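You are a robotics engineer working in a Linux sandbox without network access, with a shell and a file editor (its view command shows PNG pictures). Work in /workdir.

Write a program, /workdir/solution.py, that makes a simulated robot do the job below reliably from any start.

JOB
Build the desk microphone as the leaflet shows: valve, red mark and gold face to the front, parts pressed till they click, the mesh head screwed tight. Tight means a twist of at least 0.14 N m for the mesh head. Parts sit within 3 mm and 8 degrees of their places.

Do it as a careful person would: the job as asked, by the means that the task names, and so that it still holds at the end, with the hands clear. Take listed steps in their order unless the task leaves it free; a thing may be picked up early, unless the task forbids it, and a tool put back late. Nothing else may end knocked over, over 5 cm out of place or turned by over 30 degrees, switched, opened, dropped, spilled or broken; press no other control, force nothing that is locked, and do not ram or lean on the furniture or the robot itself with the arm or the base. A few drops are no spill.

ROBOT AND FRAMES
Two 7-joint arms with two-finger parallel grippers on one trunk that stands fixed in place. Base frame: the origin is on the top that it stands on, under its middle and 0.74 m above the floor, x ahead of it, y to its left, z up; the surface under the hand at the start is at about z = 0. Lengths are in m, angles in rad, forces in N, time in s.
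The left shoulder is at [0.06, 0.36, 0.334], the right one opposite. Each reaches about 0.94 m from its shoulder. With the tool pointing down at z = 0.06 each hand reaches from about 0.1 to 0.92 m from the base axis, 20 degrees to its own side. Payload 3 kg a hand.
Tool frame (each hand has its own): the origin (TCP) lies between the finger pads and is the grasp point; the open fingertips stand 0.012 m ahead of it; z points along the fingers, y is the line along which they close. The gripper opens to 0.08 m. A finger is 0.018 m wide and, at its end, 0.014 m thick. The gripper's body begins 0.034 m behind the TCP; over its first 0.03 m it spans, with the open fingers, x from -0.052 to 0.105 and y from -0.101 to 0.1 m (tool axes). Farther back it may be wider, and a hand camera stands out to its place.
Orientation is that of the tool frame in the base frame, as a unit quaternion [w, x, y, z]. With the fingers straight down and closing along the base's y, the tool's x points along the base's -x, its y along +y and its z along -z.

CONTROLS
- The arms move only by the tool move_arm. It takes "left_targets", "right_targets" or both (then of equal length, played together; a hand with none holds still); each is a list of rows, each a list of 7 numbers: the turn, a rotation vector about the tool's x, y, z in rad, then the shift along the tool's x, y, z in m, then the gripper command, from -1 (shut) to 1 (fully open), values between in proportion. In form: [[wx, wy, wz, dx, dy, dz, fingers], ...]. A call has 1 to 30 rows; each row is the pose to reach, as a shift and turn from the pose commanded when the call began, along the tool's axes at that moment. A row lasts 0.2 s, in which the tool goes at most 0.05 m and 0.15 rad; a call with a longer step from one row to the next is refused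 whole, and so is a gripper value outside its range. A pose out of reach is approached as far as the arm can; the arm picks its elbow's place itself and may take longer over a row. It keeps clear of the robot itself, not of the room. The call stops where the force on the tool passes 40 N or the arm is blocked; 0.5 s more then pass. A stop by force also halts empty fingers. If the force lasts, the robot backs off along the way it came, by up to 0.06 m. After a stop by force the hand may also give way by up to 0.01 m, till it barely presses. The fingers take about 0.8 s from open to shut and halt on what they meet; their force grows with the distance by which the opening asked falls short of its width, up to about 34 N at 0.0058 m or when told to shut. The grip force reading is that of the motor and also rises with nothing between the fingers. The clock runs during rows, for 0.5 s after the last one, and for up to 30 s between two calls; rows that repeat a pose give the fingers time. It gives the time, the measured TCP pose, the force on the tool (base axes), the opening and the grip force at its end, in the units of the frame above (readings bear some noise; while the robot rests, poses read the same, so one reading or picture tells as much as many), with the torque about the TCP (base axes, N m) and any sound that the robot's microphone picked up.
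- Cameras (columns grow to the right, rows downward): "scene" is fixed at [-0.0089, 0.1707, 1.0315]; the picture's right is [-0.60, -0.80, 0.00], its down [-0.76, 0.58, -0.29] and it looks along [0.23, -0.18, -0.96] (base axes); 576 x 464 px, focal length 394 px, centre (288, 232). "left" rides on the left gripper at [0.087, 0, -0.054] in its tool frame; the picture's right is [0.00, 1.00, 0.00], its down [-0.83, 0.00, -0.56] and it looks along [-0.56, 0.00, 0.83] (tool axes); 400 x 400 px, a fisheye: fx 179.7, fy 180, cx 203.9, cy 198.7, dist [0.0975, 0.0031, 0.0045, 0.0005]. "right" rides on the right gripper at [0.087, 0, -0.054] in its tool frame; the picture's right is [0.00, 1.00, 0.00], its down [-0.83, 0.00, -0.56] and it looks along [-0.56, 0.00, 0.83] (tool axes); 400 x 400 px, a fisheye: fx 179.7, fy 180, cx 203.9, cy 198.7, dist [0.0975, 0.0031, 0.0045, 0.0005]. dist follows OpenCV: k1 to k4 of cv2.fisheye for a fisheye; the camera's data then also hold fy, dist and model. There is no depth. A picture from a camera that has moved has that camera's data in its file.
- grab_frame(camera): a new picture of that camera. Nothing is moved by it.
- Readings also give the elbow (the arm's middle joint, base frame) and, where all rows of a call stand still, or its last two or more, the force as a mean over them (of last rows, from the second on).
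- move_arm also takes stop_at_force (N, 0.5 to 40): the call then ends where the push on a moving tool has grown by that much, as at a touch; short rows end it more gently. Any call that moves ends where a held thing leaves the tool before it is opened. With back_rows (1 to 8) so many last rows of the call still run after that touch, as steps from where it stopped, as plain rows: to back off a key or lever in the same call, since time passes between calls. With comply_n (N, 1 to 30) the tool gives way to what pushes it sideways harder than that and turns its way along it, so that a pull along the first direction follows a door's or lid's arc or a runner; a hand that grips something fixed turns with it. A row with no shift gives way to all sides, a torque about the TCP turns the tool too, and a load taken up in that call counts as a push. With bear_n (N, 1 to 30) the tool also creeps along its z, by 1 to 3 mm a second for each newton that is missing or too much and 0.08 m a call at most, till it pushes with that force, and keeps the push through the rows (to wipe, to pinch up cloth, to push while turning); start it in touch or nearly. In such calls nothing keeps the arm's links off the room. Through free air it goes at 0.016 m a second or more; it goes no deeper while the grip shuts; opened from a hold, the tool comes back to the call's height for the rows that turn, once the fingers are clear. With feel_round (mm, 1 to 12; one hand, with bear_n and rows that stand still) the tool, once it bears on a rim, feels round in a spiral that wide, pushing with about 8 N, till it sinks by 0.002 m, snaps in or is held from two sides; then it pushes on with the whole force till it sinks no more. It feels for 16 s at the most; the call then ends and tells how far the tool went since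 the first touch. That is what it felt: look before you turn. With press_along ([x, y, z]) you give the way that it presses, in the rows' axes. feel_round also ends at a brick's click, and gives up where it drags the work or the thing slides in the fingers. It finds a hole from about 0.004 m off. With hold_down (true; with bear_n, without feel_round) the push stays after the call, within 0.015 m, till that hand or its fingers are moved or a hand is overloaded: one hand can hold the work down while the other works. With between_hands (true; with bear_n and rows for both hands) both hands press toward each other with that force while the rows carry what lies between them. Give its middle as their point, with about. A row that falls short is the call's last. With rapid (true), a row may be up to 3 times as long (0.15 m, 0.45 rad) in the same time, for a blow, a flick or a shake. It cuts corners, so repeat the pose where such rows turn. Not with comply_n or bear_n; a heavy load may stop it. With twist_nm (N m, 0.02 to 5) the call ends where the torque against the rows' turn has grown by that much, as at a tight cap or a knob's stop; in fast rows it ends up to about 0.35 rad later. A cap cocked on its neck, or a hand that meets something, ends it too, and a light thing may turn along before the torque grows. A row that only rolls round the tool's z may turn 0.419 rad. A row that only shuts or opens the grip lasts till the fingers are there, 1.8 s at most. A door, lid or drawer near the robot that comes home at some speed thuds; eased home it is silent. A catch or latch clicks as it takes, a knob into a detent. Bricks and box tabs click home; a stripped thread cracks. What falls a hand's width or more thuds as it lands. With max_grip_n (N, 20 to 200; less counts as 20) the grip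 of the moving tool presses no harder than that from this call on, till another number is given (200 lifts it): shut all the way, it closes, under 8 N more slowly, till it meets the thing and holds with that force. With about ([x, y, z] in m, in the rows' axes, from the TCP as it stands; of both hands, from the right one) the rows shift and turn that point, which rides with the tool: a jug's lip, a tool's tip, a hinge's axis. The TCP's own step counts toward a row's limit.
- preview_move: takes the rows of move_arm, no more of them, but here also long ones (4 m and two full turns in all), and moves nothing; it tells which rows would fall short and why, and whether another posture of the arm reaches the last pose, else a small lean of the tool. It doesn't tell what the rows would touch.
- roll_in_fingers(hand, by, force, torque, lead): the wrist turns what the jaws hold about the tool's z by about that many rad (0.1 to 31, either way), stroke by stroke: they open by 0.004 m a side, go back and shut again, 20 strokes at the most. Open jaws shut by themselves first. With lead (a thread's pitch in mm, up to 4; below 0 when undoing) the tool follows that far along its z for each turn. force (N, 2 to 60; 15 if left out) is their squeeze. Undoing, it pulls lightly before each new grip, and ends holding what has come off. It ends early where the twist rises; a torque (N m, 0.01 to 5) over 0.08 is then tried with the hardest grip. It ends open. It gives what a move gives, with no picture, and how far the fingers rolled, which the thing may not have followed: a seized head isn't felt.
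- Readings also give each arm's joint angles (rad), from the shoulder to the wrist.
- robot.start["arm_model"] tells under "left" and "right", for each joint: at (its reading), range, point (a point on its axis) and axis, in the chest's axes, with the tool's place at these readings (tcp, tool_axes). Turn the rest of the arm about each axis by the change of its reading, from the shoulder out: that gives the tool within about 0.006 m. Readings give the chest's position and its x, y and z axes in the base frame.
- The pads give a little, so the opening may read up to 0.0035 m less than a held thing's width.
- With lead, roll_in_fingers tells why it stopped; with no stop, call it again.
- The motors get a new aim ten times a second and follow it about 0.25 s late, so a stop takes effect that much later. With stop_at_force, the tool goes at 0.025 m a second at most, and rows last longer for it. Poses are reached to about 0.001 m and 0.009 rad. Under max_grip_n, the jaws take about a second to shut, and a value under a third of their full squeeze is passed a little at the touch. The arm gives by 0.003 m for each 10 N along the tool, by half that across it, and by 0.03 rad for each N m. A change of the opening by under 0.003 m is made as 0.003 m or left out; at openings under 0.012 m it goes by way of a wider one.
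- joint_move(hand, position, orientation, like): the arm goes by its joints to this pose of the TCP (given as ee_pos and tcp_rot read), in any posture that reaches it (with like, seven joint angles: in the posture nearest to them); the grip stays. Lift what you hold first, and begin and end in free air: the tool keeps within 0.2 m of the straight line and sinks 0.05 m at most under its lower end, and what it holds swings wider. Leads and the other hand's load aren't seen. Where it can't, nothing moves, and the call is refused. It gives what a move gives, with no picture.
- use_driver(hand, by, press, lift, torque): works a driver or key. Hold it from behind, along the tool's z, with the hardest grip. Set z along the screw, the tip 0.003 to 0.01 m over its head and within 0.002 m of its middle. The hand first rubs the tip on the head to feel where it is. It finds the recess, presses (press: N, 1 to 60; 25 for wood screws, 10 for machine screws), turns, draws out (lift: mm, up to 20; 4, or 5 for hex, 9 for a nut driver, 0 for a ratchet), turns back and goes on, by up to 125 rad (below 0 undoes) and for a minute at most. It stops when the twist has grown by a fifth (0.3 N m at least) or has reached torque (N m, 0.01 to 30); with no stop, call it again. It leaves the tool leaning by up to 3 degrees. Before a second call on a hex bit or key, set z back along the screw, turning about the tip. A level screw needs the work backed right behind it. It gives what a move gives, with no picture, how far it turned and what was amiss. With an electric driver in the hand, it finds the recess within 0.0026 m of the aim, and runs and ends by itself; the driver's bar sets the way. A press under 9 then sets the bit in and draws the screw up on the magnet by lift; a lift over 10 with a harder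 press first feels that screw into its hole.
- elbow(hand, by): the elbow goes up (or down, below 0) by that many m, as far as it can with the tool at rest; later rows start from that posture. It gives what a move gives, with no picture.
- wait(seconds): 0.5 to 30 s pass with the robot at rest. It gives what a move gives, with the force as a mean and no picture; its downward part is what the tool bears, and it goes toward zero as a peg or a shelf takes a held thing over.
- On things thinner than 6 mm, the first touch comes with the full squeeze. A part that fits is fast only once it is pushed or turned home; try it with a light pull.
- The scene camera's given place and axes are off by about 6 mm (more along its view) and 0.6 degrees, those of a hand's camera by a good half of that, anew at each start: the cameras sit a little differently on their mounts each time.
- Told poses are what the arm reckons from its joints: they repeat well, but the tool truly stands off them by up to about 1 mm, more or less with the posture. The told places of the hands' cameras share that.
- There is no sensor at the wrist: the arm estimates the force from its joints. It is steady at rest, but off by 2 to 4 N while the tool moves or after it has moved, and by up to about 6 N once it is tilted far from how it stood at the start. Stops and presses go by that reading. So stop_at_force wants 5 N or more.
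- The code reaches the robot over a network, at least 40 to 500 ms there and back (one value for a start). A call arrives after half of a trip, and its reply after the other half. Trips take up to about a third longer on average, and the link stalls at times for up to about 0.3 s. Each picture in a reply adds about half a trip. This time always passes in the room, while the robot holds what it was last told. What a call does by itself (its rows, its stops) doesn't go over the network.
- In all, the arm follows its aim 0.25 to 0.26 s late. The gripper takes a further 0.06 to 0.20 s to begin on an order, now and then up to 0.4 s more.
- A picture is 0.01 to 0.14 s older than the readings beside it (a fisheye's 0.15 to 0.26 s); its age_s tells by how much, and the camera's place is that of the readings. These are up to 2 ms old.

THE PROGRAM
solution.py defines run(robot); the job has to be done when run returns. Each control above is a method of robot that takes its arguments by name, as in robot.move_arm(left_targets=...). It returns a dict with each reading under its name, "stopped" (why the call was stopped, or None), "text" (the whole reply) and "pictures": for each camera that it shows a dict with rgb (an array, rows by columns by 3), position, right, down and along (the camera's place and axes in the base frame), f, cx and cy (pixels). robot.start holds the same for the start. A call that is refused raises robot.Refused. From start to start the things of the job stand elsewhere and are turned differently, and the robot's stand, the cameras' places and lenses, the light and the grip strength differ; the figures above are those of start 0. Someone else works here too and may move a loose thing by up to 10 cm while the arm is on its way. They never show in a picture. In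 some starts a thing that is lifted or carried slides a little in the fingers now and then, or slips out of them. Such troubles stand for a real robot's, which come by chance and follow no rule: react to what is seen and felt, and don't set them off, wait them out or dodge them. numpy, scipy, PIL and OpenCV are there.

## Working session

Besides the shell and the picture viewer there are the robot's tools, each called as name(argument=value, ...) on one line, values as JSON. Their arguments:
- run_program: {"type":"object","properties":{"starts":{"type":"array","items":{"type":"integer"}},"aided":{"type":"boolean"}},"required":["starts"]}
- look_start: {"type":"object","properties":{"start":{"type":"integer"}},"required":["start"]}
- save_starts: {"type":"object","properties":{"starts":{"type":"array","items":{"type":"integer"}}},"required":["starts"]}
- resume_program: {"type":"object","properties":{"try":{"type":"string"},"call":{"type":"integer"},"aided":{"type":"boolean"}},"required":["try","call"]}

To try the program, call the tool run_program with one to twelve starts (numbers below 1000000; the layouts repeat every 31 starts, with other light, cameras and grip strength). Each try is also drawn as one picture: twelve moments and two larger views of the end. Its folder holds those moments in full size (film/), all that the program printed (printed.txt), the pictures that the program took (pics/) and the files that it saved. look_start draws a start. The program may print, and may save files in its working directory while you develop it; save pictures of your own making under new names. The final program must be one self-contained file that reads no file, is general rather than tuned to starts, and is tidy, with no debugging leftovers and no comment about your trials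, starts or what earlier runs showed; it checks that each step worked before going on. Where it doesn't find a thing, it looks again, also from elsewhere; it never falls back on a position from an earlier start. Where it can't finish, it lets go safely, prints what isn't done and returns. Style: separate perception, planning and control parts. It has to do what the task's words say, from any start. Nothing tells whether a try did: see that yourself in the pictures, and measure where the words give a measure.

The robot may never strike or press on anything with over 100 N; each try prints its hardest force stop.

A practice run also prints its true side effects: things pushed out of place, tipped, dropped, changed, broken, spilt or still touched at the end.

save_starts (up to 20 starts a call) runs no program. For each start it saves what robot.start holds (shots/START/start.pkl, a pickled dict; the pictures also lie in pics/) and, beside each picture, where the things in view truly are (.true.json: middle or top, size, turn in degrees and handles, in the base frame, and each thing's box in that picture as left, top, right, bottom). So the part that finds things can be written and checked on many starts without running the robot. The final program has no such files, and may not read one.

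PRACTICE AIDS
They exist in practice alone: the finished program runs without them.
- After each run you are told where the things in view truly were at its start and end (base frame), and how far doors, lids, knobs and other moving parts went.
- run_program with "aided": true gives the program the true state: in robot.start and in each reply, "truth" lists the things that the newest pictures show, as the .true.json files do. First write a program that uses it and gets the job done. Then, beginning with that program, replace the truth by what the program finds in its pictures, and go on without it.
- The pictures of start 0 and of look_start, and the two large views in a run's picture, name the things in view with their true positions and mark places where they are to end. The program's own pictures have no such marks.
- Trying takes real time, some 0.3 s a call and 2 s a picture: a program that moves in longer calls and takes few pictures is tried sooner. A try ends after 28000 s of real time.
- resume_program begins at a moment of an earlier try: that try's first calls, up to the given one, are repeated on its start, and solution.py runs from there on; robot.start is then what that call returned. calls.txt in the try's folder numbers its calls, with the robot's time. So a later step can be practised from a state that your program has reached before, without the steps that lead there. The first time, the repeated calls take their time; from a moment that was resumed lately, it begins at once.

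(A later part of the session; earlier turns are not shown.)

run_program(starts=[122,132,116,117,124,125,126,127,129,130], aided=true)

```text
start 122: the program ran to its end; ended at 1337 s after 897 calls; force stops 0; side effects: none; picture: runs/066_start122/film.png
truly, at the start (base frame, m): microphone foot middle [0.28, -0.053, 0.025], turned -94.0 degrees; damper ring middle [0.106, 0.054, 0.005], turned -82.0 degrees; green amplifier board middle [0.32, -0.21, 0.036], turned -90.0 degrees; body sleeve middle [0.296, 0.316, 0.035], turned -77.0 degrees; transformer can middle [0.317, 0.063, 0.016], turned -76.0 degrees; microphone frame middle [0.158, -0.119, 0.041], turned -100.0 degrees; glass valve middle [0.315, -0.275, 0.038], turned -90.0 degrees; head plate middle [0.108, -0.231, 0.011], turned -110.0 degrees; gold capsule middle [0.315, -0.33, 0.037], turned -90.0 degrees; mesh head middle [0.22, 0.215, 0.032], turned -111.0 degrees; cream knob middle [0.37, 0.081, 0.009], turned -113.0 degrees; cream knob middle [0.293, 0.194, 0.009], turned -99.0 degrees; pop screen middle [0.315, -0.405, 0.091], turned -90.0 degrees; microphone leaflet middle [0.544, -0.095, 0.133], turned -101.0 degrees
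truly, at the end (base frame, m): microphone foot middle [0.28, -0.052, 0.025], turned -94.0 degrees; damper ring middle [0.292, -0.053, 0.033], turned -83.0 degrees; body sleeve middle [0.292, -0.054, 0.091], turned -37.0 degrees; transformer can middle [0.322, -0.002, 0.045], turned -81.0 degrees; microphone frame middle [0.292, -0.053, 0.079], turned -95.0 degrees; head plate middle [0.292, -0.053, 0.131], turned -96.0 degrees; mesh head middle [0.292, -0.053, 0.167], turned -144.0 degrees; cream knob middle [0.245, 0.004, 0.039], turned -103.0 degrees; cream knob middle [0.236, -0.103, 0.039], turned 129.0 degrees; pop screen middle [0.233, -0.049, 0.115], turned -95.0 degrees
Trying again: the mesh head slipped out of the fingers.
The microphone is built.

start 132: the program ran to its end; ended at 1017 s after 807 calls; force stops 0; side effects: none; picture: runs/066_start132/film.png
truly, at the start (base frame, m): microphone foot middle [0.306, -0.024, 0.025], turned -96.0 degrees; damper ring middle [0.15, 0.031, 0.005], turned -88.0 degrees; green amplifier board middle [0.32, -0.16, 0.036], turned -90.0 degrees; body sleeve middle [0.346, 0.339, 0.035], turned -76.0 degrees; transformer can middle [0.319, 0.102, 0.016], turned -63.0 degrees; microphone frame middle [0.098, -0.083, 0.041], turned -83.0 degrees; glass valve middle [0.315, -0.225, 0.038], turned -90.0 degrees; head plate middle [0.126, -0.238, 0.011], turned -125.0 degrees; gold capsule middle [0.315, -0.28, 0.037], turned -90.0 degrees; mesh head middle [0.205, 0.225, 0.032], turned -109.0 degrees; cream knob middle [0.327, 0.215, 0.009], turned -73.0 degrees; cream knob middle [0.402, 0.279, 0.009], turned -90.0 degrees; pop screen middle [0.315, -0.355, 0.091], turned -90.0 degrees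; microphone leaflet middle [0.563, 0.172, 0.133], turned -100.0 degrees
truly, at the end (base frame, m): microphone foot middle [0.306, -0.024, 0.025], turned -96.0 degrees; damper ring middle [0.318, -0.025, 0.033], turned -94.0 degrees; body sleeve middle [0.318, -0.025, 0.091], turned -97.0 degrees; transformer can middle [0.349, 0.026, 0.045], turned -54.0 degrees; microphone frame middle [0.318, -0.026, 0.079], turned -96.0 degrees; head plate middle [0.318, -0.026, 0.131], turned -95.0 degrees; mesh head middle [0.318, -0.026, 0.167], turned -130.0 degrees; cream knob middle [0.271, 0.033, 0.039], turned -65.0 degrees; cream knob middle [0.261, -0.074, 0.039], turned -140.0 degrees; pop screen middle [0.259, -0.02, 0.115], turned -96.0 degrees
The microphone is built.

start 116: the program ran to its end; ended at 1015 s after 768 calls; force stops 0; side effects: none; picture: runs/066_start116/film.png
truly, at the start (base frame, m): microphone foot middle [0.237, -0.061, 0.025], turned -95.0 degrees; damper ring middle [0.218, 0.067, 0.005], turned -105.0 degrees; green amplifier board middle [0.32, -0.21, 0.036], turned -90.0 degrees; body sleeve middle [0.215, 0.268, 0.035], turned -70.0 degrees; transformer can middle [0.311, 0.098, 0.016], turned -67.0 degrees; microphone frame middle [0.132, -0.207, 0.041], turned -77.0 degrees; glass valve middle [0.315, -0.275, 0.038], turned -90.0 degrees; head plate middle [0.24, -0.279, 0.011], turned -113.0 degrees; gold capsule middle [0.315, -0.33, 0.037], turned -90.0 degrees; mesh head middle [0.189, 0.181, 0.032], turned -112.0 degrees; cream knob middle [0.288, 0.149, 0.009], turned -86.0 degrees; cream knob middle [0.309, 0.239, 0.009], turned -64.0 degrees; pop screen middle [0.315, -0.405, 0.091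], turned -90.0 degrees; microphone leaflet middle [0.527, 0.12, 0.133], turned -105.0 degrees
truly, at the end (base frame, m): microphone foot middle [0.237, -0.062, 0.025], turned -95.0 degrees; damper ring middle [0.249, -0.062, 0.033], turned -125.0 degrees; body sleeve middle [0.249, -0.062, 0.091], turned -90.0 degrees; transformer can middle [0.28, -0.011, 0.045], turned -72.0 degrees; microphone frame middle [0.249, -0.063, 0.079], turned -95.0 degrees; head plate middle [0.249, -0.063, 0.131], turned -95.0 degrees; mesh head middle [0.249, -0.063, 0.167], turned -132.0 degrees; cream knob middle [0.202, -0.004, 0.039], turned -76.0 degrees; cream knob middle [0.193, -0.112, 0.039], turned -114.0 degrees; pop screen middle [0.19, -0.058, 0.115], turned -95.0 degrees
The microphone is built.

start 117: the program ran to its end; ended at 1089 s after 771 calls; force stops 0; side effects: none; picture: runs/066_start117/film.png
truly, at the start (base frame, m): microphone foot middle [0.279, -0.06, 0.025], turned -79.0 degrees; damper ring middle [0.244, 0.133, 0.005], turned -90.0 degrees; green amplifier board middle [0.32, -0.21, 0.036], turned -90.0 degrees; body sleeve middle [0.11, 0.131, 0.035], turned -88.0 degrees; transformer can middle [0.331, 0.07, 0.016], turned -106.0 degrees; microphone frame middle [0.108, -0.093, 0.041], turned -103.0 degrees; glass valve middle [0.315, -0.275, 0.038], turned -90.0 degrees; head plate middle [0.209, -0.207, 0.011], turned -60.0 degrees; gold capsule middle [0.315, -0.33, 0.037], turned -90.0 degrees; mesh head middle [0.241, 0.205, 0.032], turned -85.0 degrees; cream knob middle [0.256, 0.077, 0.009], turned -115.0 degrees; cream knob middle [0.338, 0.178, 0.009], turned -98.0 degrees; pop screen middle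 [0.315, -0.405, 0.091], turned -90.0 degrees; microphone leaflet middle [0.526, 0.081, 0.133], turned -103.0 degrees
truly, at the end (base frame, m): microphone foot middle [0.279, -0.06, 0.025], turned -79.0 degrees; damper ring middle [0.291, -0.057, 0.033], turned -5.0 degrees; body sleeve middle [0.29, -0.058, 0.091], turned -92.0 degrees; transformer can middle [0.305, 0.001, 0.045], turned -109.0 degrees; microphone frame middle [0.291, -0.058, 0.079], turned -79.0 degrees; head plate middle [0.291, -0.058, 0.131], turned -82.0 degrees; mesh head middle [0.291, -0.058, 0.167], turned -97.0 degrees; cream knob middle [0.25, -0.121, 0.039], turned 62.0 degrees; cream knob middle [0.229, -0.015, 0.039], turned -73.0 degrees; pop screen middle [0.233, -0.069, 0.115], turned -79.0 degrees
The microphone is built.

start 124: the program ran to its end; ended at 1450 s after 1096 calls; force stops 0; side effects: none; picture: runs/066_start124/film.png
truly, at the start (base frame, m): microphone foot middle [0.274, -0.057, 0.025], turned -102.0 degrees; damper ring middle [0.155, 0.012, 0.005], turned -91.0 degrees; green amplifier board middle [0.32, -0.21, 0.036], turned -90.0 degrees; body sleeve middle [0.284, 0.291, 0.035], turned -117.0 degrees; transformer can middle [0.355, 0.098, 0.016], turned -99.0 degrees; microphone frame middle [0.089, -0.082, 0.041], turned -71.0 degrees; glass valve middle [0.315, -0.275, 0.038], turned -90.0 degrees; head plate middle [0.208, -0.268, 0.011], turned -51.0 degrees; gold capsule middle [0.315, -0.33, 0.037], turned -90.0 degrees; mesh head middle [0.121, 0.18, 0.032], turned -54.0 degrees; cream knob middle [0.183, 0.081, 0.009], turned -75.0 degrees; cream knob middle [0.214, 0.228, 0.009], turned -123.0 degrees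; pop screen middle [0.315, -0.405, 0.091], turned -90.0 degrees; microphone leaflet middle [0.517, -0.006, 0.133], turned -94.0 degrees
truly, at the end (base frame, m): microphone foot middle [0.274, -0.057, 0.025], turned -102.0 degrees; damper ring middle [0.285, -0.059, 0.033], turned -73.0 degrees; body sleeve middle [0.285, -0.059, 0.091], turned -128.0 degrees; transformer can middle [0.322, -0.012, 0.045], turned -95.0 degrees; microphone frame middle [0.285, -0.059, 0.079], turned -101.0 degrees; head plate middle [0.285, -0.059, 0.131], turned -102.0 degrees; mesh head middle [0.285, -0.059, 0.167], turned -79.0 degrees; cream knob middle [0.246, 0.004, 0.039], turned -102.0 degrees; cream knob middle [0.223, -0.101, 0.039], turned 119.0 degrees; pop screen middle [0.206, -0.421, 0.007], turned 125.0 degrees
Trying again: the pop screen slipped out of the fingers.
Trying again: not to be seen: pop screen.
Trying again: not to be seen: pop screen.
Trying again: not to be seen: pop screen.
Trying again: not to be seen: pop screen.
Trying again: not to be seen: pop screen.
Trying again: not to be seen: pop screen.
Stopped: not to be seen: pop screen. Not done: fit the pop screen.

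start 125: the program ran to its end; ended at 1500 s after 1252 calls; force stops 0; side effects: none; picture: runs/066_start125/film.png
truly, at the start (base frame, m): microphone foot middle [0.242, -0.073, 0.025], turned -102.0 degrees; damper ring middle [0.24, 0.064, 0.005], turned -109.0 degrees; green amplifier board middle [0.32, -0.21, 0.036], turned -90.0 degrees; body sleeve middle [0.276, 0.285, 0.035], turned -70.0 degrees; transformer can middle [0.366, 0.065, 0.016], turned -113.0 degrees; microphone frame middle [0.176, -0.217, 0.041], turned -88.0 degrees; glass valve middle [0.315, -0.275, 0.038], turned -90.0 degrees; head plate middle [0.224, -0.315, 0.011], turned -97.0 degrees; gold capsule middle [0.315, -0.33, 0.037], turned -90.0 degrees; mesh head middle [0.221, 0.169, 0.032], turned -109.0 degrees; cream knob middle [0.283, 0.163, 0.009], turned -87.0 degrees; cream knob middle [0.374, 0.178, 0.009], turned -56.0 degrees; pop screen middle [0.315, -0.405, 0.091], turned -90.0 degrees; microphone leaflet middle [0.545, 0.114, 0.133], turned -103.0 degrees
truly, at the end (base frame, m): microphone foot middle [0.242, -0.073, 0.025], turned -102.0 degrees; damper ring middle [0.254, -0.076, 0.033], turned -121.0 degrees; body sleeve middle [0.254, -0.076, 0.091], turned -77.0 degrees; transformer can middle [0.291, -0.029, 0.045], turned 35.0 degrees; microphone frame middle [0.254, -0.076, 0.079], turned -102.0 degrees; head plate middle [0.254, -0.076, 0.131], turned -103.0 degrees; mesh head middle [0.254, -0.076, 0.167], turned -121.0 degrees; cream knob middle [0.283, 0.163, 0.009], turned -87.0 degrees; cream knob middle [0.374, 0.178, 0.009], turned -56.0 degrees; pop screen middle [0.315, -0.405, 0.091], turned -90.0 degrees
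Trying again: the transformer can slipped out of the fingers.
Trying again: the fingers did not get down to the fallen transformer can.
Trying again: no longer in its place: body sleeve.
Stopped: the mesh head does not get tight. Not done: screw the mesh head tight, fit the left knob, fit the right knob, fit the pop screen.

start 126: the program ran to its end; ended at 1224 s after 839 calls; force stops 0; side effects: none; picture: runs/066_start126/film.png
truly, at the start (base frame, m): microphone foot middle [0.232, -0.063, 0.025], turned -112.0 degrees; damper ring middle [0.224, 0.118, 0.005], turned -101.0 degrees; green amplifier board middle [0.32, -0.21, 0.036], turned -90.0 degrees; body sleeve middle [0.341, 0.292, 0.035], turned -88.0 degrees; transformer can middle [0.291, 0.108, 0.016], turned -114.0 degrees; microphone frame middle [0.178, -0.22, 0.041], turned -95.0 degrees; glass valve middle [0.315, -0.275, 0.038], turned -90.0 degrees; head plate middle [0.253, -0.341, 0.011], turned -113.0 degrees; gold capsule middle [0.315, -0.33, 0.037], turned -90.0 degrees; mesh head middle [0.143, 0.101, 0.032], turned -73.0 degrees; cream knob middle [0.338, 0.09, 0.009], turned -83.0 degrees; cream knob middle [0.176, 0.263, 0.009], turned -79.0 degrees; pop screen middle [0.315, -0.405, 0.091], turned -90.0 degrees; microphone leaflet middle [0.5, -0.018, 0.133], turned -100.0 degrees
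truly, at the end (base frame, m): microphone foot middle [0.232, -0.063, 0.025], turned -112.0 degrees; damper ring middle [0.243, -0.068, 0.033], turned -78.0 degrees; body sleeve middle [0.243, -0.067, 0.091], turned -94.0 degrees; transformer can middle [0.287, -0.027, 0.045], turned -91.0 degrees; microphone frame middle [0.243, -0.067, 0.079], turned -112.0 degrees; head plate middle [0.243, -0.067, 0.131], turned -112.0 degrees; mesh head middle [0.243, -0.067, 0.167], turned -94.0 degrees; cream knob middle [0.214, 0.002, 0.039], turned -83.0 degrees; cream knob middle [0.174, -0.098, 0.039], turned -142.0 degrees; pop screen middle [0.188, -0.045, 0.115], turned -111.0 degrees
Trying again: the head plate slipped out of the fingers.
Trying again: the right knob has slid in the fingers.
Trying again: the right arm did not get through: the robot refused the move.
Trying again: the right arm did not get through: the robot refused the move.
Trying again: the right arm did not get through: the robot refused the move.
Trying again: the right arm did not get through: the robot refused the move.
Trying again: the right arm did not get through: the robot refused the move.
The microphone is built.

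start 127: the program ran to its end; ended at 998 s after 762 calls; force stops 0; side effects: none; picture: runs/066_start127/film.png
truly, at the start (base frame, m): microphone foot middle [0.307, -0.051, 0.025], turned -70.0 degrees; damper ring middle [0.222, 0.109, 0.005], turned -87.0 degrees; green amplifier board middle [0.32, -0.21, 0.036], turned -90.0 degrees; body sleeve middle [0.307, 0.308, 0.035], turned -79.0 degrees; transformer can middle [0.355, 0.108, 0.016], turned -69.0 degrees; microphone frame middle [0.106, -0.142, 0.041], turned -89.0 degrees; glass valve middle [0.315, -0.275, 0.038], turned -90.0 degrees; head plate middle [0.15, -0.241, 0.011], turned -99.0 degrees; gold capsule middle [0.315, -0.33, 0.037], turned -90.0 degrees; mesh head middle [0.135, 0.064, 0.032], turned -103.0 degrees; cream knob middle [0.249, 0.172, 0.009], turned -57.0 degrees; cream knob middle [0.295, 0.227, 0.009], turned -84.0 degrees; pop screen middle [0.315, -0.405, 0.091], turned -90.0 degrees; microphone leaflet middle [0.593, -0.114, 0.133], turned -88.0 degrees
truly, at the end (base frame, m): microphone foot middle [0.307, -0.051, 0.025], turned -70.0 degrees; damper ring middle [0.318, -0.046, 0.033], turned -112.0 degrees; body sleeve middle [0.319, -0.046, 0.091], turned -58.0 degrees; transformer can middle [0.324, 0.013, 0.045], turned -79.0 degrees; microphone frame middle [0.318, -0.046, 0.079], turned -70.0 degrees; head plate middle [0.318, -0.046, 0.131], turned -71.0 degrees; mesh head middle [0.318, -0.046, 0.167], turned -83.0 degrees; cream knob middle [0.251, -0.014, 0.039], turned -38.0 degrees; cream knob middle [0.288, -0.115, 0.039], turned -93.0 degrees; pop screen middle [0.263, -0.067, 0.115], turned -69.0 degrees
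The microphone is built.

start 129: the program ran to its end; ended at 1151 s after 891 calls; force stops 0; side effects: none; picture: runs/066_start129/film.png
truly, at the start (base frame, m): microphone foot middle [0.291, -0.062, 0.025], turned -109.0 degrees; damper ring middle [0.106, 0.013, 0.005], turned -72.0 degrees; green amplifier board middle [0.32, -0.21, 0.036], turned -90.0 degrees; body sleeve middle [0.299, 0.283, 0.035], turned -115.0 degrees; transformer can middle [0.318, 0.083, 0.016], turned -59.0 degrees; microphone frame middle [0.094, -0.074, 0.041], turned -71.0 degrees; glass valve middle [0.315, -0.275, 0.038], turned -90.0 degrees; head plate middle [0.197, -0.214, 0.011], turned -81.0 degrees; gold capsule middle [0.315, -0.33, 0.037], turned -90.0 degrees; mesh head middle [0.147, 0.161, 0.032], turned -91.0 degrees; cream knob middle [0.363, 0.142, 0.009], turned -113.0 degrees; cream knob middle [0.171, 0.222, 0.009], turned -114.0 degrees; pop screen middle [0.315, -0.405, 0.091], turned -90.0 degrees; microphone leaflet middle [0.543, 0.145, 0.133], turned -98.0 degrees
truly, at the end (base frame, m): microphone foot middle [0.291, -0.062, 0.025], turned -109.0 degrees; damper ring middle [0.303, -0.065, 0.033], turned -76.0 degrees; body sleeve middle [0.302, -0.066, 0.091], turned -119.0 degrees; transformer can middle [0.345, -0.023, 0.045], turned -78.0 degrees; microphone frame middle [0.302, -0.066, 0.079], turned -109.0 degrees; head plate middle [0.302, -0.066, 0.131], turned -109.0 degrees; mesh head middle [0.302, -0.066, 0.167], turned -125.0 degrees; cream knob middle [0.271, 0.002, 0.039], turned -106.0 degrees; cream knob middle [0.236, -0.1, 0.039], turned 105.0 degrees; pop screen middle [0.247, -0.046, 0.115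], turned -109.0 degrees
Trying again: no longer in its place: mesh head.
The microphone is built.

start 130: the program ran to its end; ended at 1140 s after 783 calls; force stops 0; side effects: none; picture: runs/066_start130/film.png
truly, at the start (base frame, m): microphone foot middle [0.265, -0.053, 0.025], turned -96.0 degrees; damper ring middle [0.229, 0.114, 0.005], turned -84.0 degrees; green amplifier board middle [0.32, -0.21, 0.036], turned -90.0 degrees; body sleeve middle [0.344, 0.279, 0.035], turned -103.0 degrees; transformer can middle [0.396, 0.045, 0.016], turned -80.0 degrees; microphone frame middle [0.21, -0.204, 0.041], turned -54.0 degrees; glass valve middle [0.315, -0.275, 0.038], turned -90.0 degrees; head plate middle [0.199, -0.33, 0.011], turned -97.0 degrees; gold capsule middle [0.315, -0.33, 0.037], turned -90.0 degrees; mesh head middle [0.126, 0.095, 0.032], turned -59.0 degrees; cream knob middle [0.318, 0.166, 0.009], turned -114.0 degrees; cream knob middle [0.365, 0.203, 0.009], turned -99.0 degrees; pop screen middle [0.315, -0.405, 0.091], turned -90.0 degrees; microphone leaflet middle [0.567, 0.083, 0.133], turned -100.0 degrees
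truly, at the end (base frame, m): microphone foot middle [0.266, -0.052, 0.025], turned -96.0 degrees; damper ring middle [0.277, -0.054, 0.033], turned -104.0 degrees; body sleeve middle [0.278, -0.054, 0.091], turned -78.0 degrees; transformer can middle [0.309, -0.002, 0.045], turned -116.0 degrees; microphone frame middle [0.278, -0.054, 0.079], turned -96.0 degrees; head plate middle [0.278, -0.054, 0.131], turned -96.0 degrees; mesh head middle [0.278, -0.054, 0.167], turned -64.0 degrees; cream knob middle [0.231, 0.005, 0.039], turned -104.0 degrees; cream knob middle [0.22, -0.102, 0.039], turned -134.0 degrees; pop screen middle [0.219, -0.048, 0.115], turned -96.0 degrees
The microphone is built.
```

```bash
cd /workdir; dev/S 066 200
```

```text
== 066_start116 768 1015 real 1256 s, cpu 70 s
638 0 strokes 16 nudges 7 max off 0.4 14.4:13N:2 16.0:8N:-2 17.6:7N:-1 18.2:8N:1 18.4:13N:3 18.6:9N:8 18.8:16N:19 18.9:9N:27 foot -95.0/0/0 plate -95.0/120/0 head -132.0/135/0
638 0 mark [0. 0. 0.] [0. 0. -2.]
== 066_start117 771 1089 real 1377 s, cpu 77 s
631 0 strokes 16 nudges 2 max off 0.6 14.4:12N:2 16.0:12N:0 17.6:12N:0 18.2:12N:-4 18.4:7N:1 18.6:13N:14 18.7:9N:19 18.8:11N:30 foot -79.0/0/0 plate -82.0/120/0 head -97.0/135/0
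631 0 mark [0. 0. 0.] [0. 0. -3.6]
694 0 REFUSED joint_move it found no way there; nothing moved
699 0 REFUSED joint_move it found no way there; nothing moved
== 066_start122 897 1337 real 1582 s, cpu 152 s
388 0 TROUBLE the mesh head slipped out of the fingers
766 0 strokes 19 nudges 10 max off 0.6 18.2:14N:-2 18.4:5N:0 18.6:13N:9 18.7:10N:19 18.8:10N:9 18.9:11N:17 19.0:13N:19 19.1:13N:19 foot -94.0/0/0 plate -96.0/120/0 head -144.0/135/0
766 0 mark [-0. 0. 0.] [0. 0. -3.3]
== 066_start124 1096 1450 real 1625 s, cpu 148 s
662 0 strokes 17 nudges 4 max off 0.3 16.0:13N:0 17.6:12N:2 18.2:12N:-3 18.4:10N:2 18.6:12N:15 18.7:10N:16 18.8:9N:17 18.9:12N:21 foot -102.0/0/0 plate -102.0/120/0 head -79.0/135/0
662 0 mark [0. -0. 0.] [0. 0. -0.7]
720 0 REFUSED joint_move it found no way there; nothing moved
770 927 TROUBLE the pop screen slipped out of the fingers
817 0 TROUBLE not to be seen: pop screen
860 0 TROUBLE not to be seen: pop screen
919 0 TROUBLE not to be seen: pop screen
962 0 TROUBLE not to be seen: pop screen
1004 0 TROUBLE not to be seen: pop screen
1053 0 TROUBLE not to be seen: pop screen
1094 0 TROUBLE not to be seen: pop screen
1094 0 GAVE UP not to be seen: pop screen
== 066_start125 1252 1500 real 1797 s, cpu 84 s
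108 161 TROUBLE the transformer can slipped out of the fingers
124 188 TROUBLE the fingers did not get down to the fallen transformer can
330 0 TROUBLE no longer in its place: body sleeve
1250 1496 GAVE UP the mesh head does not get tight
SLIDES; 351 sleeve [2.1 0.3 0.6] t0
== 066_start126 839 1224 real 1462 s, cpu 80 s
308 472 TROUBLE the head plate slipped out of the fingers
381 578 early 14.5 [-0.2, 2.2, 3.1]
384 581 early 14.7 [1.1, 2.5, 2.3]
668 0 strokes 16 nudges 2 max off 0.6 14.4:13N:-4 16.0:12N:-2 17.6:13N:-1 18.2:13N:0 18.4:5N:2 18.6:13N:6 18.8:9N:25 18.9:12N:17 foot -112.0/0/0 plate -112.0/120/0 head -94.0/135/0
668 0 mark [0. 0. 0.] [0. 0. -1.4]
721 0 TROUBLE the right knob has slid in the fingers
722 0 REFUSED joint_move it found no way there; nothing moved
726 0 REFUSED joint_move it found no way there; nothing moved
726 0 TROUBLE the right arm did not get through: the robot refused the move
728 0 REFUSED joint_move it found no way there; nothing moved
732 0 REFUSED joint_move it found no way there; nothing moved
732 0 TROUBLE the right arm did not get through: the robot refused the move
733 0 REFUSED joint_move it found no way there; nothing moved
737 0 REFUSED joint_move it found no way there; nothing moved
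737 0 TROUBLE the right arm did not get through: the robot refused the move
738 0 REFUSED joint_move it found no way there; nothing moved
742 0 REFUSED joint_move it found no way there; nothing moved
742 0 TROUBLE the right arm did not get through: the robot refused the move
744 0 REFUSED joint_move it found no way there; nothing moved
748 0 REFUSED joint_move it found no way there; nothing moved
748 0 TROUBLE the right arm did not get through: the robot refused the move
SLIDES; 377 capsule [ 5.  -0.4 12.4] t0; 380 capsule [ 5.5  0.2 12.8] t0; 383 capsule [ 6.   0.2 12.5] t0; 688 knob [-0.2 -0.3  0.9] t5; 691 knob [-0.3 -0.5  1. ] t5; 694 knob [-0.5 -0.7  0.3] t5; 751 knob [-0.9 -0.4  0.4] t6
== 066_start127 762 998 real 1290 s, cpu 75 s
641 0 strokes 17 nudges 5 max off 0.6 16.0:12N:0 17.6:12N:-2 18.2:12N:2 18.4:6N:0 18.6:12N:13 18.7:11N:5 18.9:12N:21 19.0:13N:17 foot -70.0/0/0 plate -71.0/120/0 head -84.0/135/0
641 0 mark [0. -0. 0.] [0. 0. -1.7]
== 066_start129 891 1151 real 1481 s, cpu 76 s
 96 0 TROUBLE no longer in its place: mesh head
752 0 strokes 17 nudges 1 max off 0.4 16.0:11N:-2 17.6:11N:-2 18.2:11N:2 18.4:11N:0 18.6:10N:10 18.7:12N:11 18.8:9N:25 18.9:9N:22 foot -109.0/0/0 plate -109.0/120/0 head -125.0/135/0
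752 0 mark [-0. 0. 0.] [0. 0. -0.1]
SLIDES; 858 screen [ 8.4 -0.5 13.1] t0; 862 screen [10.2 -0.7 15. ] t1; 865 screen [ 9.5 -0.4 14.8] t0
== 066_start130 783 1139 real 1369 s, cpu 72 s
645 0 strokes 16 nudges 1 max off 0.5 14.4:14N:3 16.0:11N:0 17.6:10N:-3 18.2:11N:3 18.4:14N:-2 18.6:10N:6 18.8:10N:22 18.9:10N:21 foot -96.0/0/0 plate -96.0/120/0 head -64.0/135/0
645 0 mark [0. 0. 0.] [0. 0. -0.7]
== 066_start132 807 1017 real 1280 s, cpu 77 s
686 0 strokes 16 nudges 2 max off 0.4 14.4:13N:1 16.0:13N:-3 17.6:12N:1 18.2:10N:3 18.4:13N:1 18.6:10N:7 18.8:11N:25 18.9:10N:20 foot -96.0/0/0 plate -96.0/120/0 head -130.0/135/0
686 0 mark [0. 0. 0.] [0. 0. 0.2]
```

```bash
cd /workdir; dev/L 066_start125 200 | awk '/fit the head plate/{p=1} p' | head -70; echo; dev/L 066_start124 | awk '/fit the pop screen/{p=1} p' | head -30
```

```text
365 0 ----- fit the head plate
365 0 plan head plate left cost 3.16 pitch 0 [0.9 0.8 0.5 1.6 -0.5 0.9 -1.1] slack 5
373 0 check head plate [224.6 -313.3 0.] [0. 0. -6.2] 0.90 95
373 0 redness 1.72
377 0 check head plate [225. -313.6 0.] [0. 0. -5.6] 0.58 135
377 0 redness 0.89
377 0 at grip [0. -0.5 -0.8] [0. -0.2 0.8]
379 519 gripped gap 52.5 36.00 [1.4, 0.7, -0.6]
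385 0 TRUE SLIDE [0.5 -0.4 0.2] tilt 0
385 0 held [-0.1 -0.3 0.6] [-0. -0.1 0.] 0.72 slid [-0.6 -0.2 -0.3] [-0.2 0.4 -0.] 0.76
385 0 redness 0.74
388 0 TRUE SLIDE [0. -0.4 0.4] tilt 0
388 0 held [-0.2 -0.5 0.4] [-0. -0.1 0.] 0.72 slid [-0.4 -0.1 -0.2] [-0.1 0.2 -0.] 0.75
388 0 redness 0.98
388 0 check foot [243.2 -72. 0.] [0. 0. -12.] 0.88 52
388 0 base body sleeve [-0.3 0.1 0.] [0. 0. 0.] 0.92 91
392 0 TRUE SLIDE [0.5 -0.3 0.4] tilt 0
392 0 held [0.2 -0.4 0.6] [-0. 0. 0.] 0.68 slid [-0.4 -0.2 -0.3] [-0.1 0.2 0.] 0.70
392 0 redness 1.02
392 0 check foot [243.3 -72.4 0.] [0. 0. -11.9] 0.91 49
392 0 base body sleeve [-0.5 0.2 0.] [0. 0. 0.] 0.78 82
394 536 before [0. -0.3 0.5] [0. -0.1 0.3]
396 538 ~ move_arm STOP 7 (left hand): 
396 538 touch 1.0 [1.5, 0.7, -2.0] [0.25 -0.418]
404 545 ~ move_arm heard: snap
404 545 press 0.9:0,2,3 0.9:2,2,5 0.8:-0,1,8 0.8:1,1,10 0.8:1,2,13 0.7:0,4,15 0.7:1,4,15 -0.1:2,6,16
409 0 after [-0.6 -0.1 -1.] [0. 0. 0.5] 0.80 90
409 0 ----- fit the gold capsule
409 0 plan gold capsule left cost 3.19 pitch 25 [0.9 0.8 0.3 1.8 -0.1 0.3 -0.4] slack 4
413 0 face [317.1 -328.1 12.] [0. 0. -0.3] 0.54 41 [442.015 -296.22 199.449]
417 0 racked [315.9 -328.1 12.] [-0. -0.1 -0.3] 0.75 50
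421 0 racked [315.6 -328.2 12.] [-0. -0.1 -0.3] 0.69 60
421 0 at grip [-0.5 0.4 -0.1] [-0. -0.1 -0.1]
422 565 gripped gap 11.5 36.10 [0.5, 0.1, -1.1]
428 0 TRUE SLIDE [0.2 -0.1 0.8] tilt 0
428 0 held [0.4 0.2 0.] [-0. 0. 0.] 0.61 slid [0. -0. 0.] [-0. -0. 0.] 0.61
431 0 TRUE SLIDE [-0.1 -0.6 0.3] tilt 0
431 0 held [0.2 0.2 -0.2] [-0. 0. 0.] 0.57 slid [0. 0. 0.] [-0. -0. -0.] 0.57
431 0 check foot [242.8 -72.1 0.] [0. 0. -11.9] 0.92 68
431 0 base head plate [0. 0.2 0.] [0. 0. 0.] 0.77 86
434 0 TRUE SLIDE [-0.7 0. 0.3] tilt 0
434 0 held [-0.9 0.3 -0.3] [-0. -0. 0.] 0.56 slid [0. 0. 0.] [0. -0. -0.] 0.56
434 0 check foot [242.9 -71.8 0.] [0. 0. -12.] 0.90 69
434 0 base head plate [-0.1 0.4 0.] [0. 0. 0.] 0.73 84
436 578 before [-0. 0. 0.5] [-0.1 -0.1 -0.2]
438 581 ~ move_arm STOP 6 (left hand): 
438 581 touch 2.2 [-0.1, 0.6, -0.3] [0.099 -0.24]
443 585 ~ move_arm heard: snap
443 585 press 2.1:0,2,4 1.8:1,2,8 1.8:1,3,9 1.7:0,2,11 0.8:-2,3,7
448 0 after [0. -0.4 -0.2] [0. 0. -0.1] 0.70 52
448 0 ----- fit the mesh head
448 0 plan mesh head right cost 2.02 pitch 0 [1.3 0.4 -0. 2.2 0. 0.6 -0.3] slack 4
455 0 check mesh head [221. 169.4 0.] [0. 0. 0.] 0.70 100
459 0 check mesh head [220.8 169.5 0.] [0. 0. 0.] 0.81 114
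459 0 at grip [0.4 -0.6 -0.2] [0.2 -0.2 -0.1]
460 608 gripped gap 53.1 36.40 [-1.0, 1.9, 2.1]
466 0 TRUE SLIDE [-0. -0.3 0.] tilt 0
466 0 held [-0.1 -0.1 0.] [0. -0.2 0.] 0.79 slid [0.1 1. -0.1] [2.9 0. 0.] 0.85
469 0 TRUE SLIDE [-0. -0.8 0.4] tilt 0
469 0 held [-0.1 -0.2 -0.3] [0. -0.1 0.] 0.83 slid [-0. -0. 0.3] [0.4 0. 0.] 0.85
469 0 check foot [242.8 -72.6 0.] [0. 0. -12.1] 0.88 59
469 0 base head plate [-0.2 -0.1 0.] [0. 0. 0.] 0.69 54
472 0 TRUE SLIDE [0.4 -0.1 0.4] tilt 0
472 0 held [-0.2 0.1 0.] [0. -0. -0.] 0.80 slid [-0. -0. 0.2] [0.2 -0. 0.] 0.78
472 0 check foot [242.8 -72.8 0.] [0. 0. -12.2] 0.86 60
472 0 base head plate [-0.4 -0.2 0.] [0. 0. 0.] 0.60 48
473 624 before [0.1 0.1 -0.4] [-0.2 -0. -0.2]
478 0 after [-0.4 0.4 -0.2] [0. 0. 0.] 0.75 94
478 0 ----- screw the mesh head tight
478 0 sweep left [-0.3 -0.3 1.4 2.4 0.4 0.8 0.7] 1.60 [0. -0. 34.5] [-0. 180. -0.]

749 0 ----- fit the pop screen
749 0 plan pop screen left cost 5.30 pitch 30 [1. 0.7 0.3 1.5 0. 0.4 -0.4] slack 4
758 0 face [314.2 -403.9 5.] [0. 0. -0.3] 0.80 86 [188.118 -370.298 301.03]
761 0 racked [314.4 -404. 5.] [-0. -0.1 -0.3] 0.88 113
765 0 racked [314. -404.2 5.] [-0. -0. -0.3] 0.79 139
765 0 at grip [-0. 0.3 0.1] [-0.2 0.1 -0.1]
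766 924 gripped gap 5.7 25.00 [0.3, 0.3, -0.2]
770 927 ~ move_arm STOP 2 (left hand): the held thing left the tool; the commanded pose is now the 
770 927 TROUBLE the pop screen slipped out of the fingers
774 0 search pop screen [409.1 -351.5 0.] [0. 0. 0.8] 0.09 0.25 1
777 0 search pop screen [361.5 -147.8 0.] [0. 0. 0.9] 0.20 0.07 1
780 0 search pop screen [71.4 -216. 0.] [0. 0. -1.2] 0.32 0.11 1
784 0 search pop screen [48.4 -41. 0.] [0. 0. 0.2] 0.44 0.19 0
788 0 search pop screen [188.6 352.1 0.] [0. 0. -5.5] 0.53 0.36 0
797 0 search pop screen [58.8 -46.5 0.] [0. 0. 3.4] 0.32 0.21 1
800 0 search pop screen [137. 458.6 0.] [0. 0. -1.] 0.30 0.17 0
807 0 search pop screen [137. 458.6 0.] [0. 0. -1.] 0.30 0.17 0
814 0 search pop screen [364. 213.3 0.] [0. 0. -4.4] 0.10 0.57 1
817 0 search pop screen [364. 213.3 0.] [0. 0. -4.4] 0.10 0.57 1
817 0 TROUBLE not to be seen: pop screen
823 0 search pop screen [409. -350.5 0.] [0. 0. 0.7] 0.10 0.18 1
826 0 search pop screen [429.4 -246.1 0.] [0. 0. 0.1] 0.10 0.12 1
829 0 search pop screen [41.3 -200.1 0.] [0. 0. 1.3] 0.36 0.12 1
833 0 search pop screen [68.5 -44.3 0.] [0. 0. -1.] 0.34 0.17 0
838 0 search pop screen [28.9 240.4 0.] [0. 0. 4.3] 0.29 0.21 0
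841 0 search pop screen [28.9 240.4 0.] [0. 0. 4.3] 0.29 0.21 0
848 0 search pop screen [308.8 223.2 0.] [0. 0. 1.5] 0.24 0.43 1
851 0 search pop screen [340.5 398.9 0.] [0. 0. 0.7] 0.25 0.34 1
854 0 search pop screen [277.5 359.5 0.] [0. 0. -3.4] 0.32 0.27 1
857 0 search pop screen [413.4 438.5 0.] [0. 0. 1.3] 0.32 0.24 1
```

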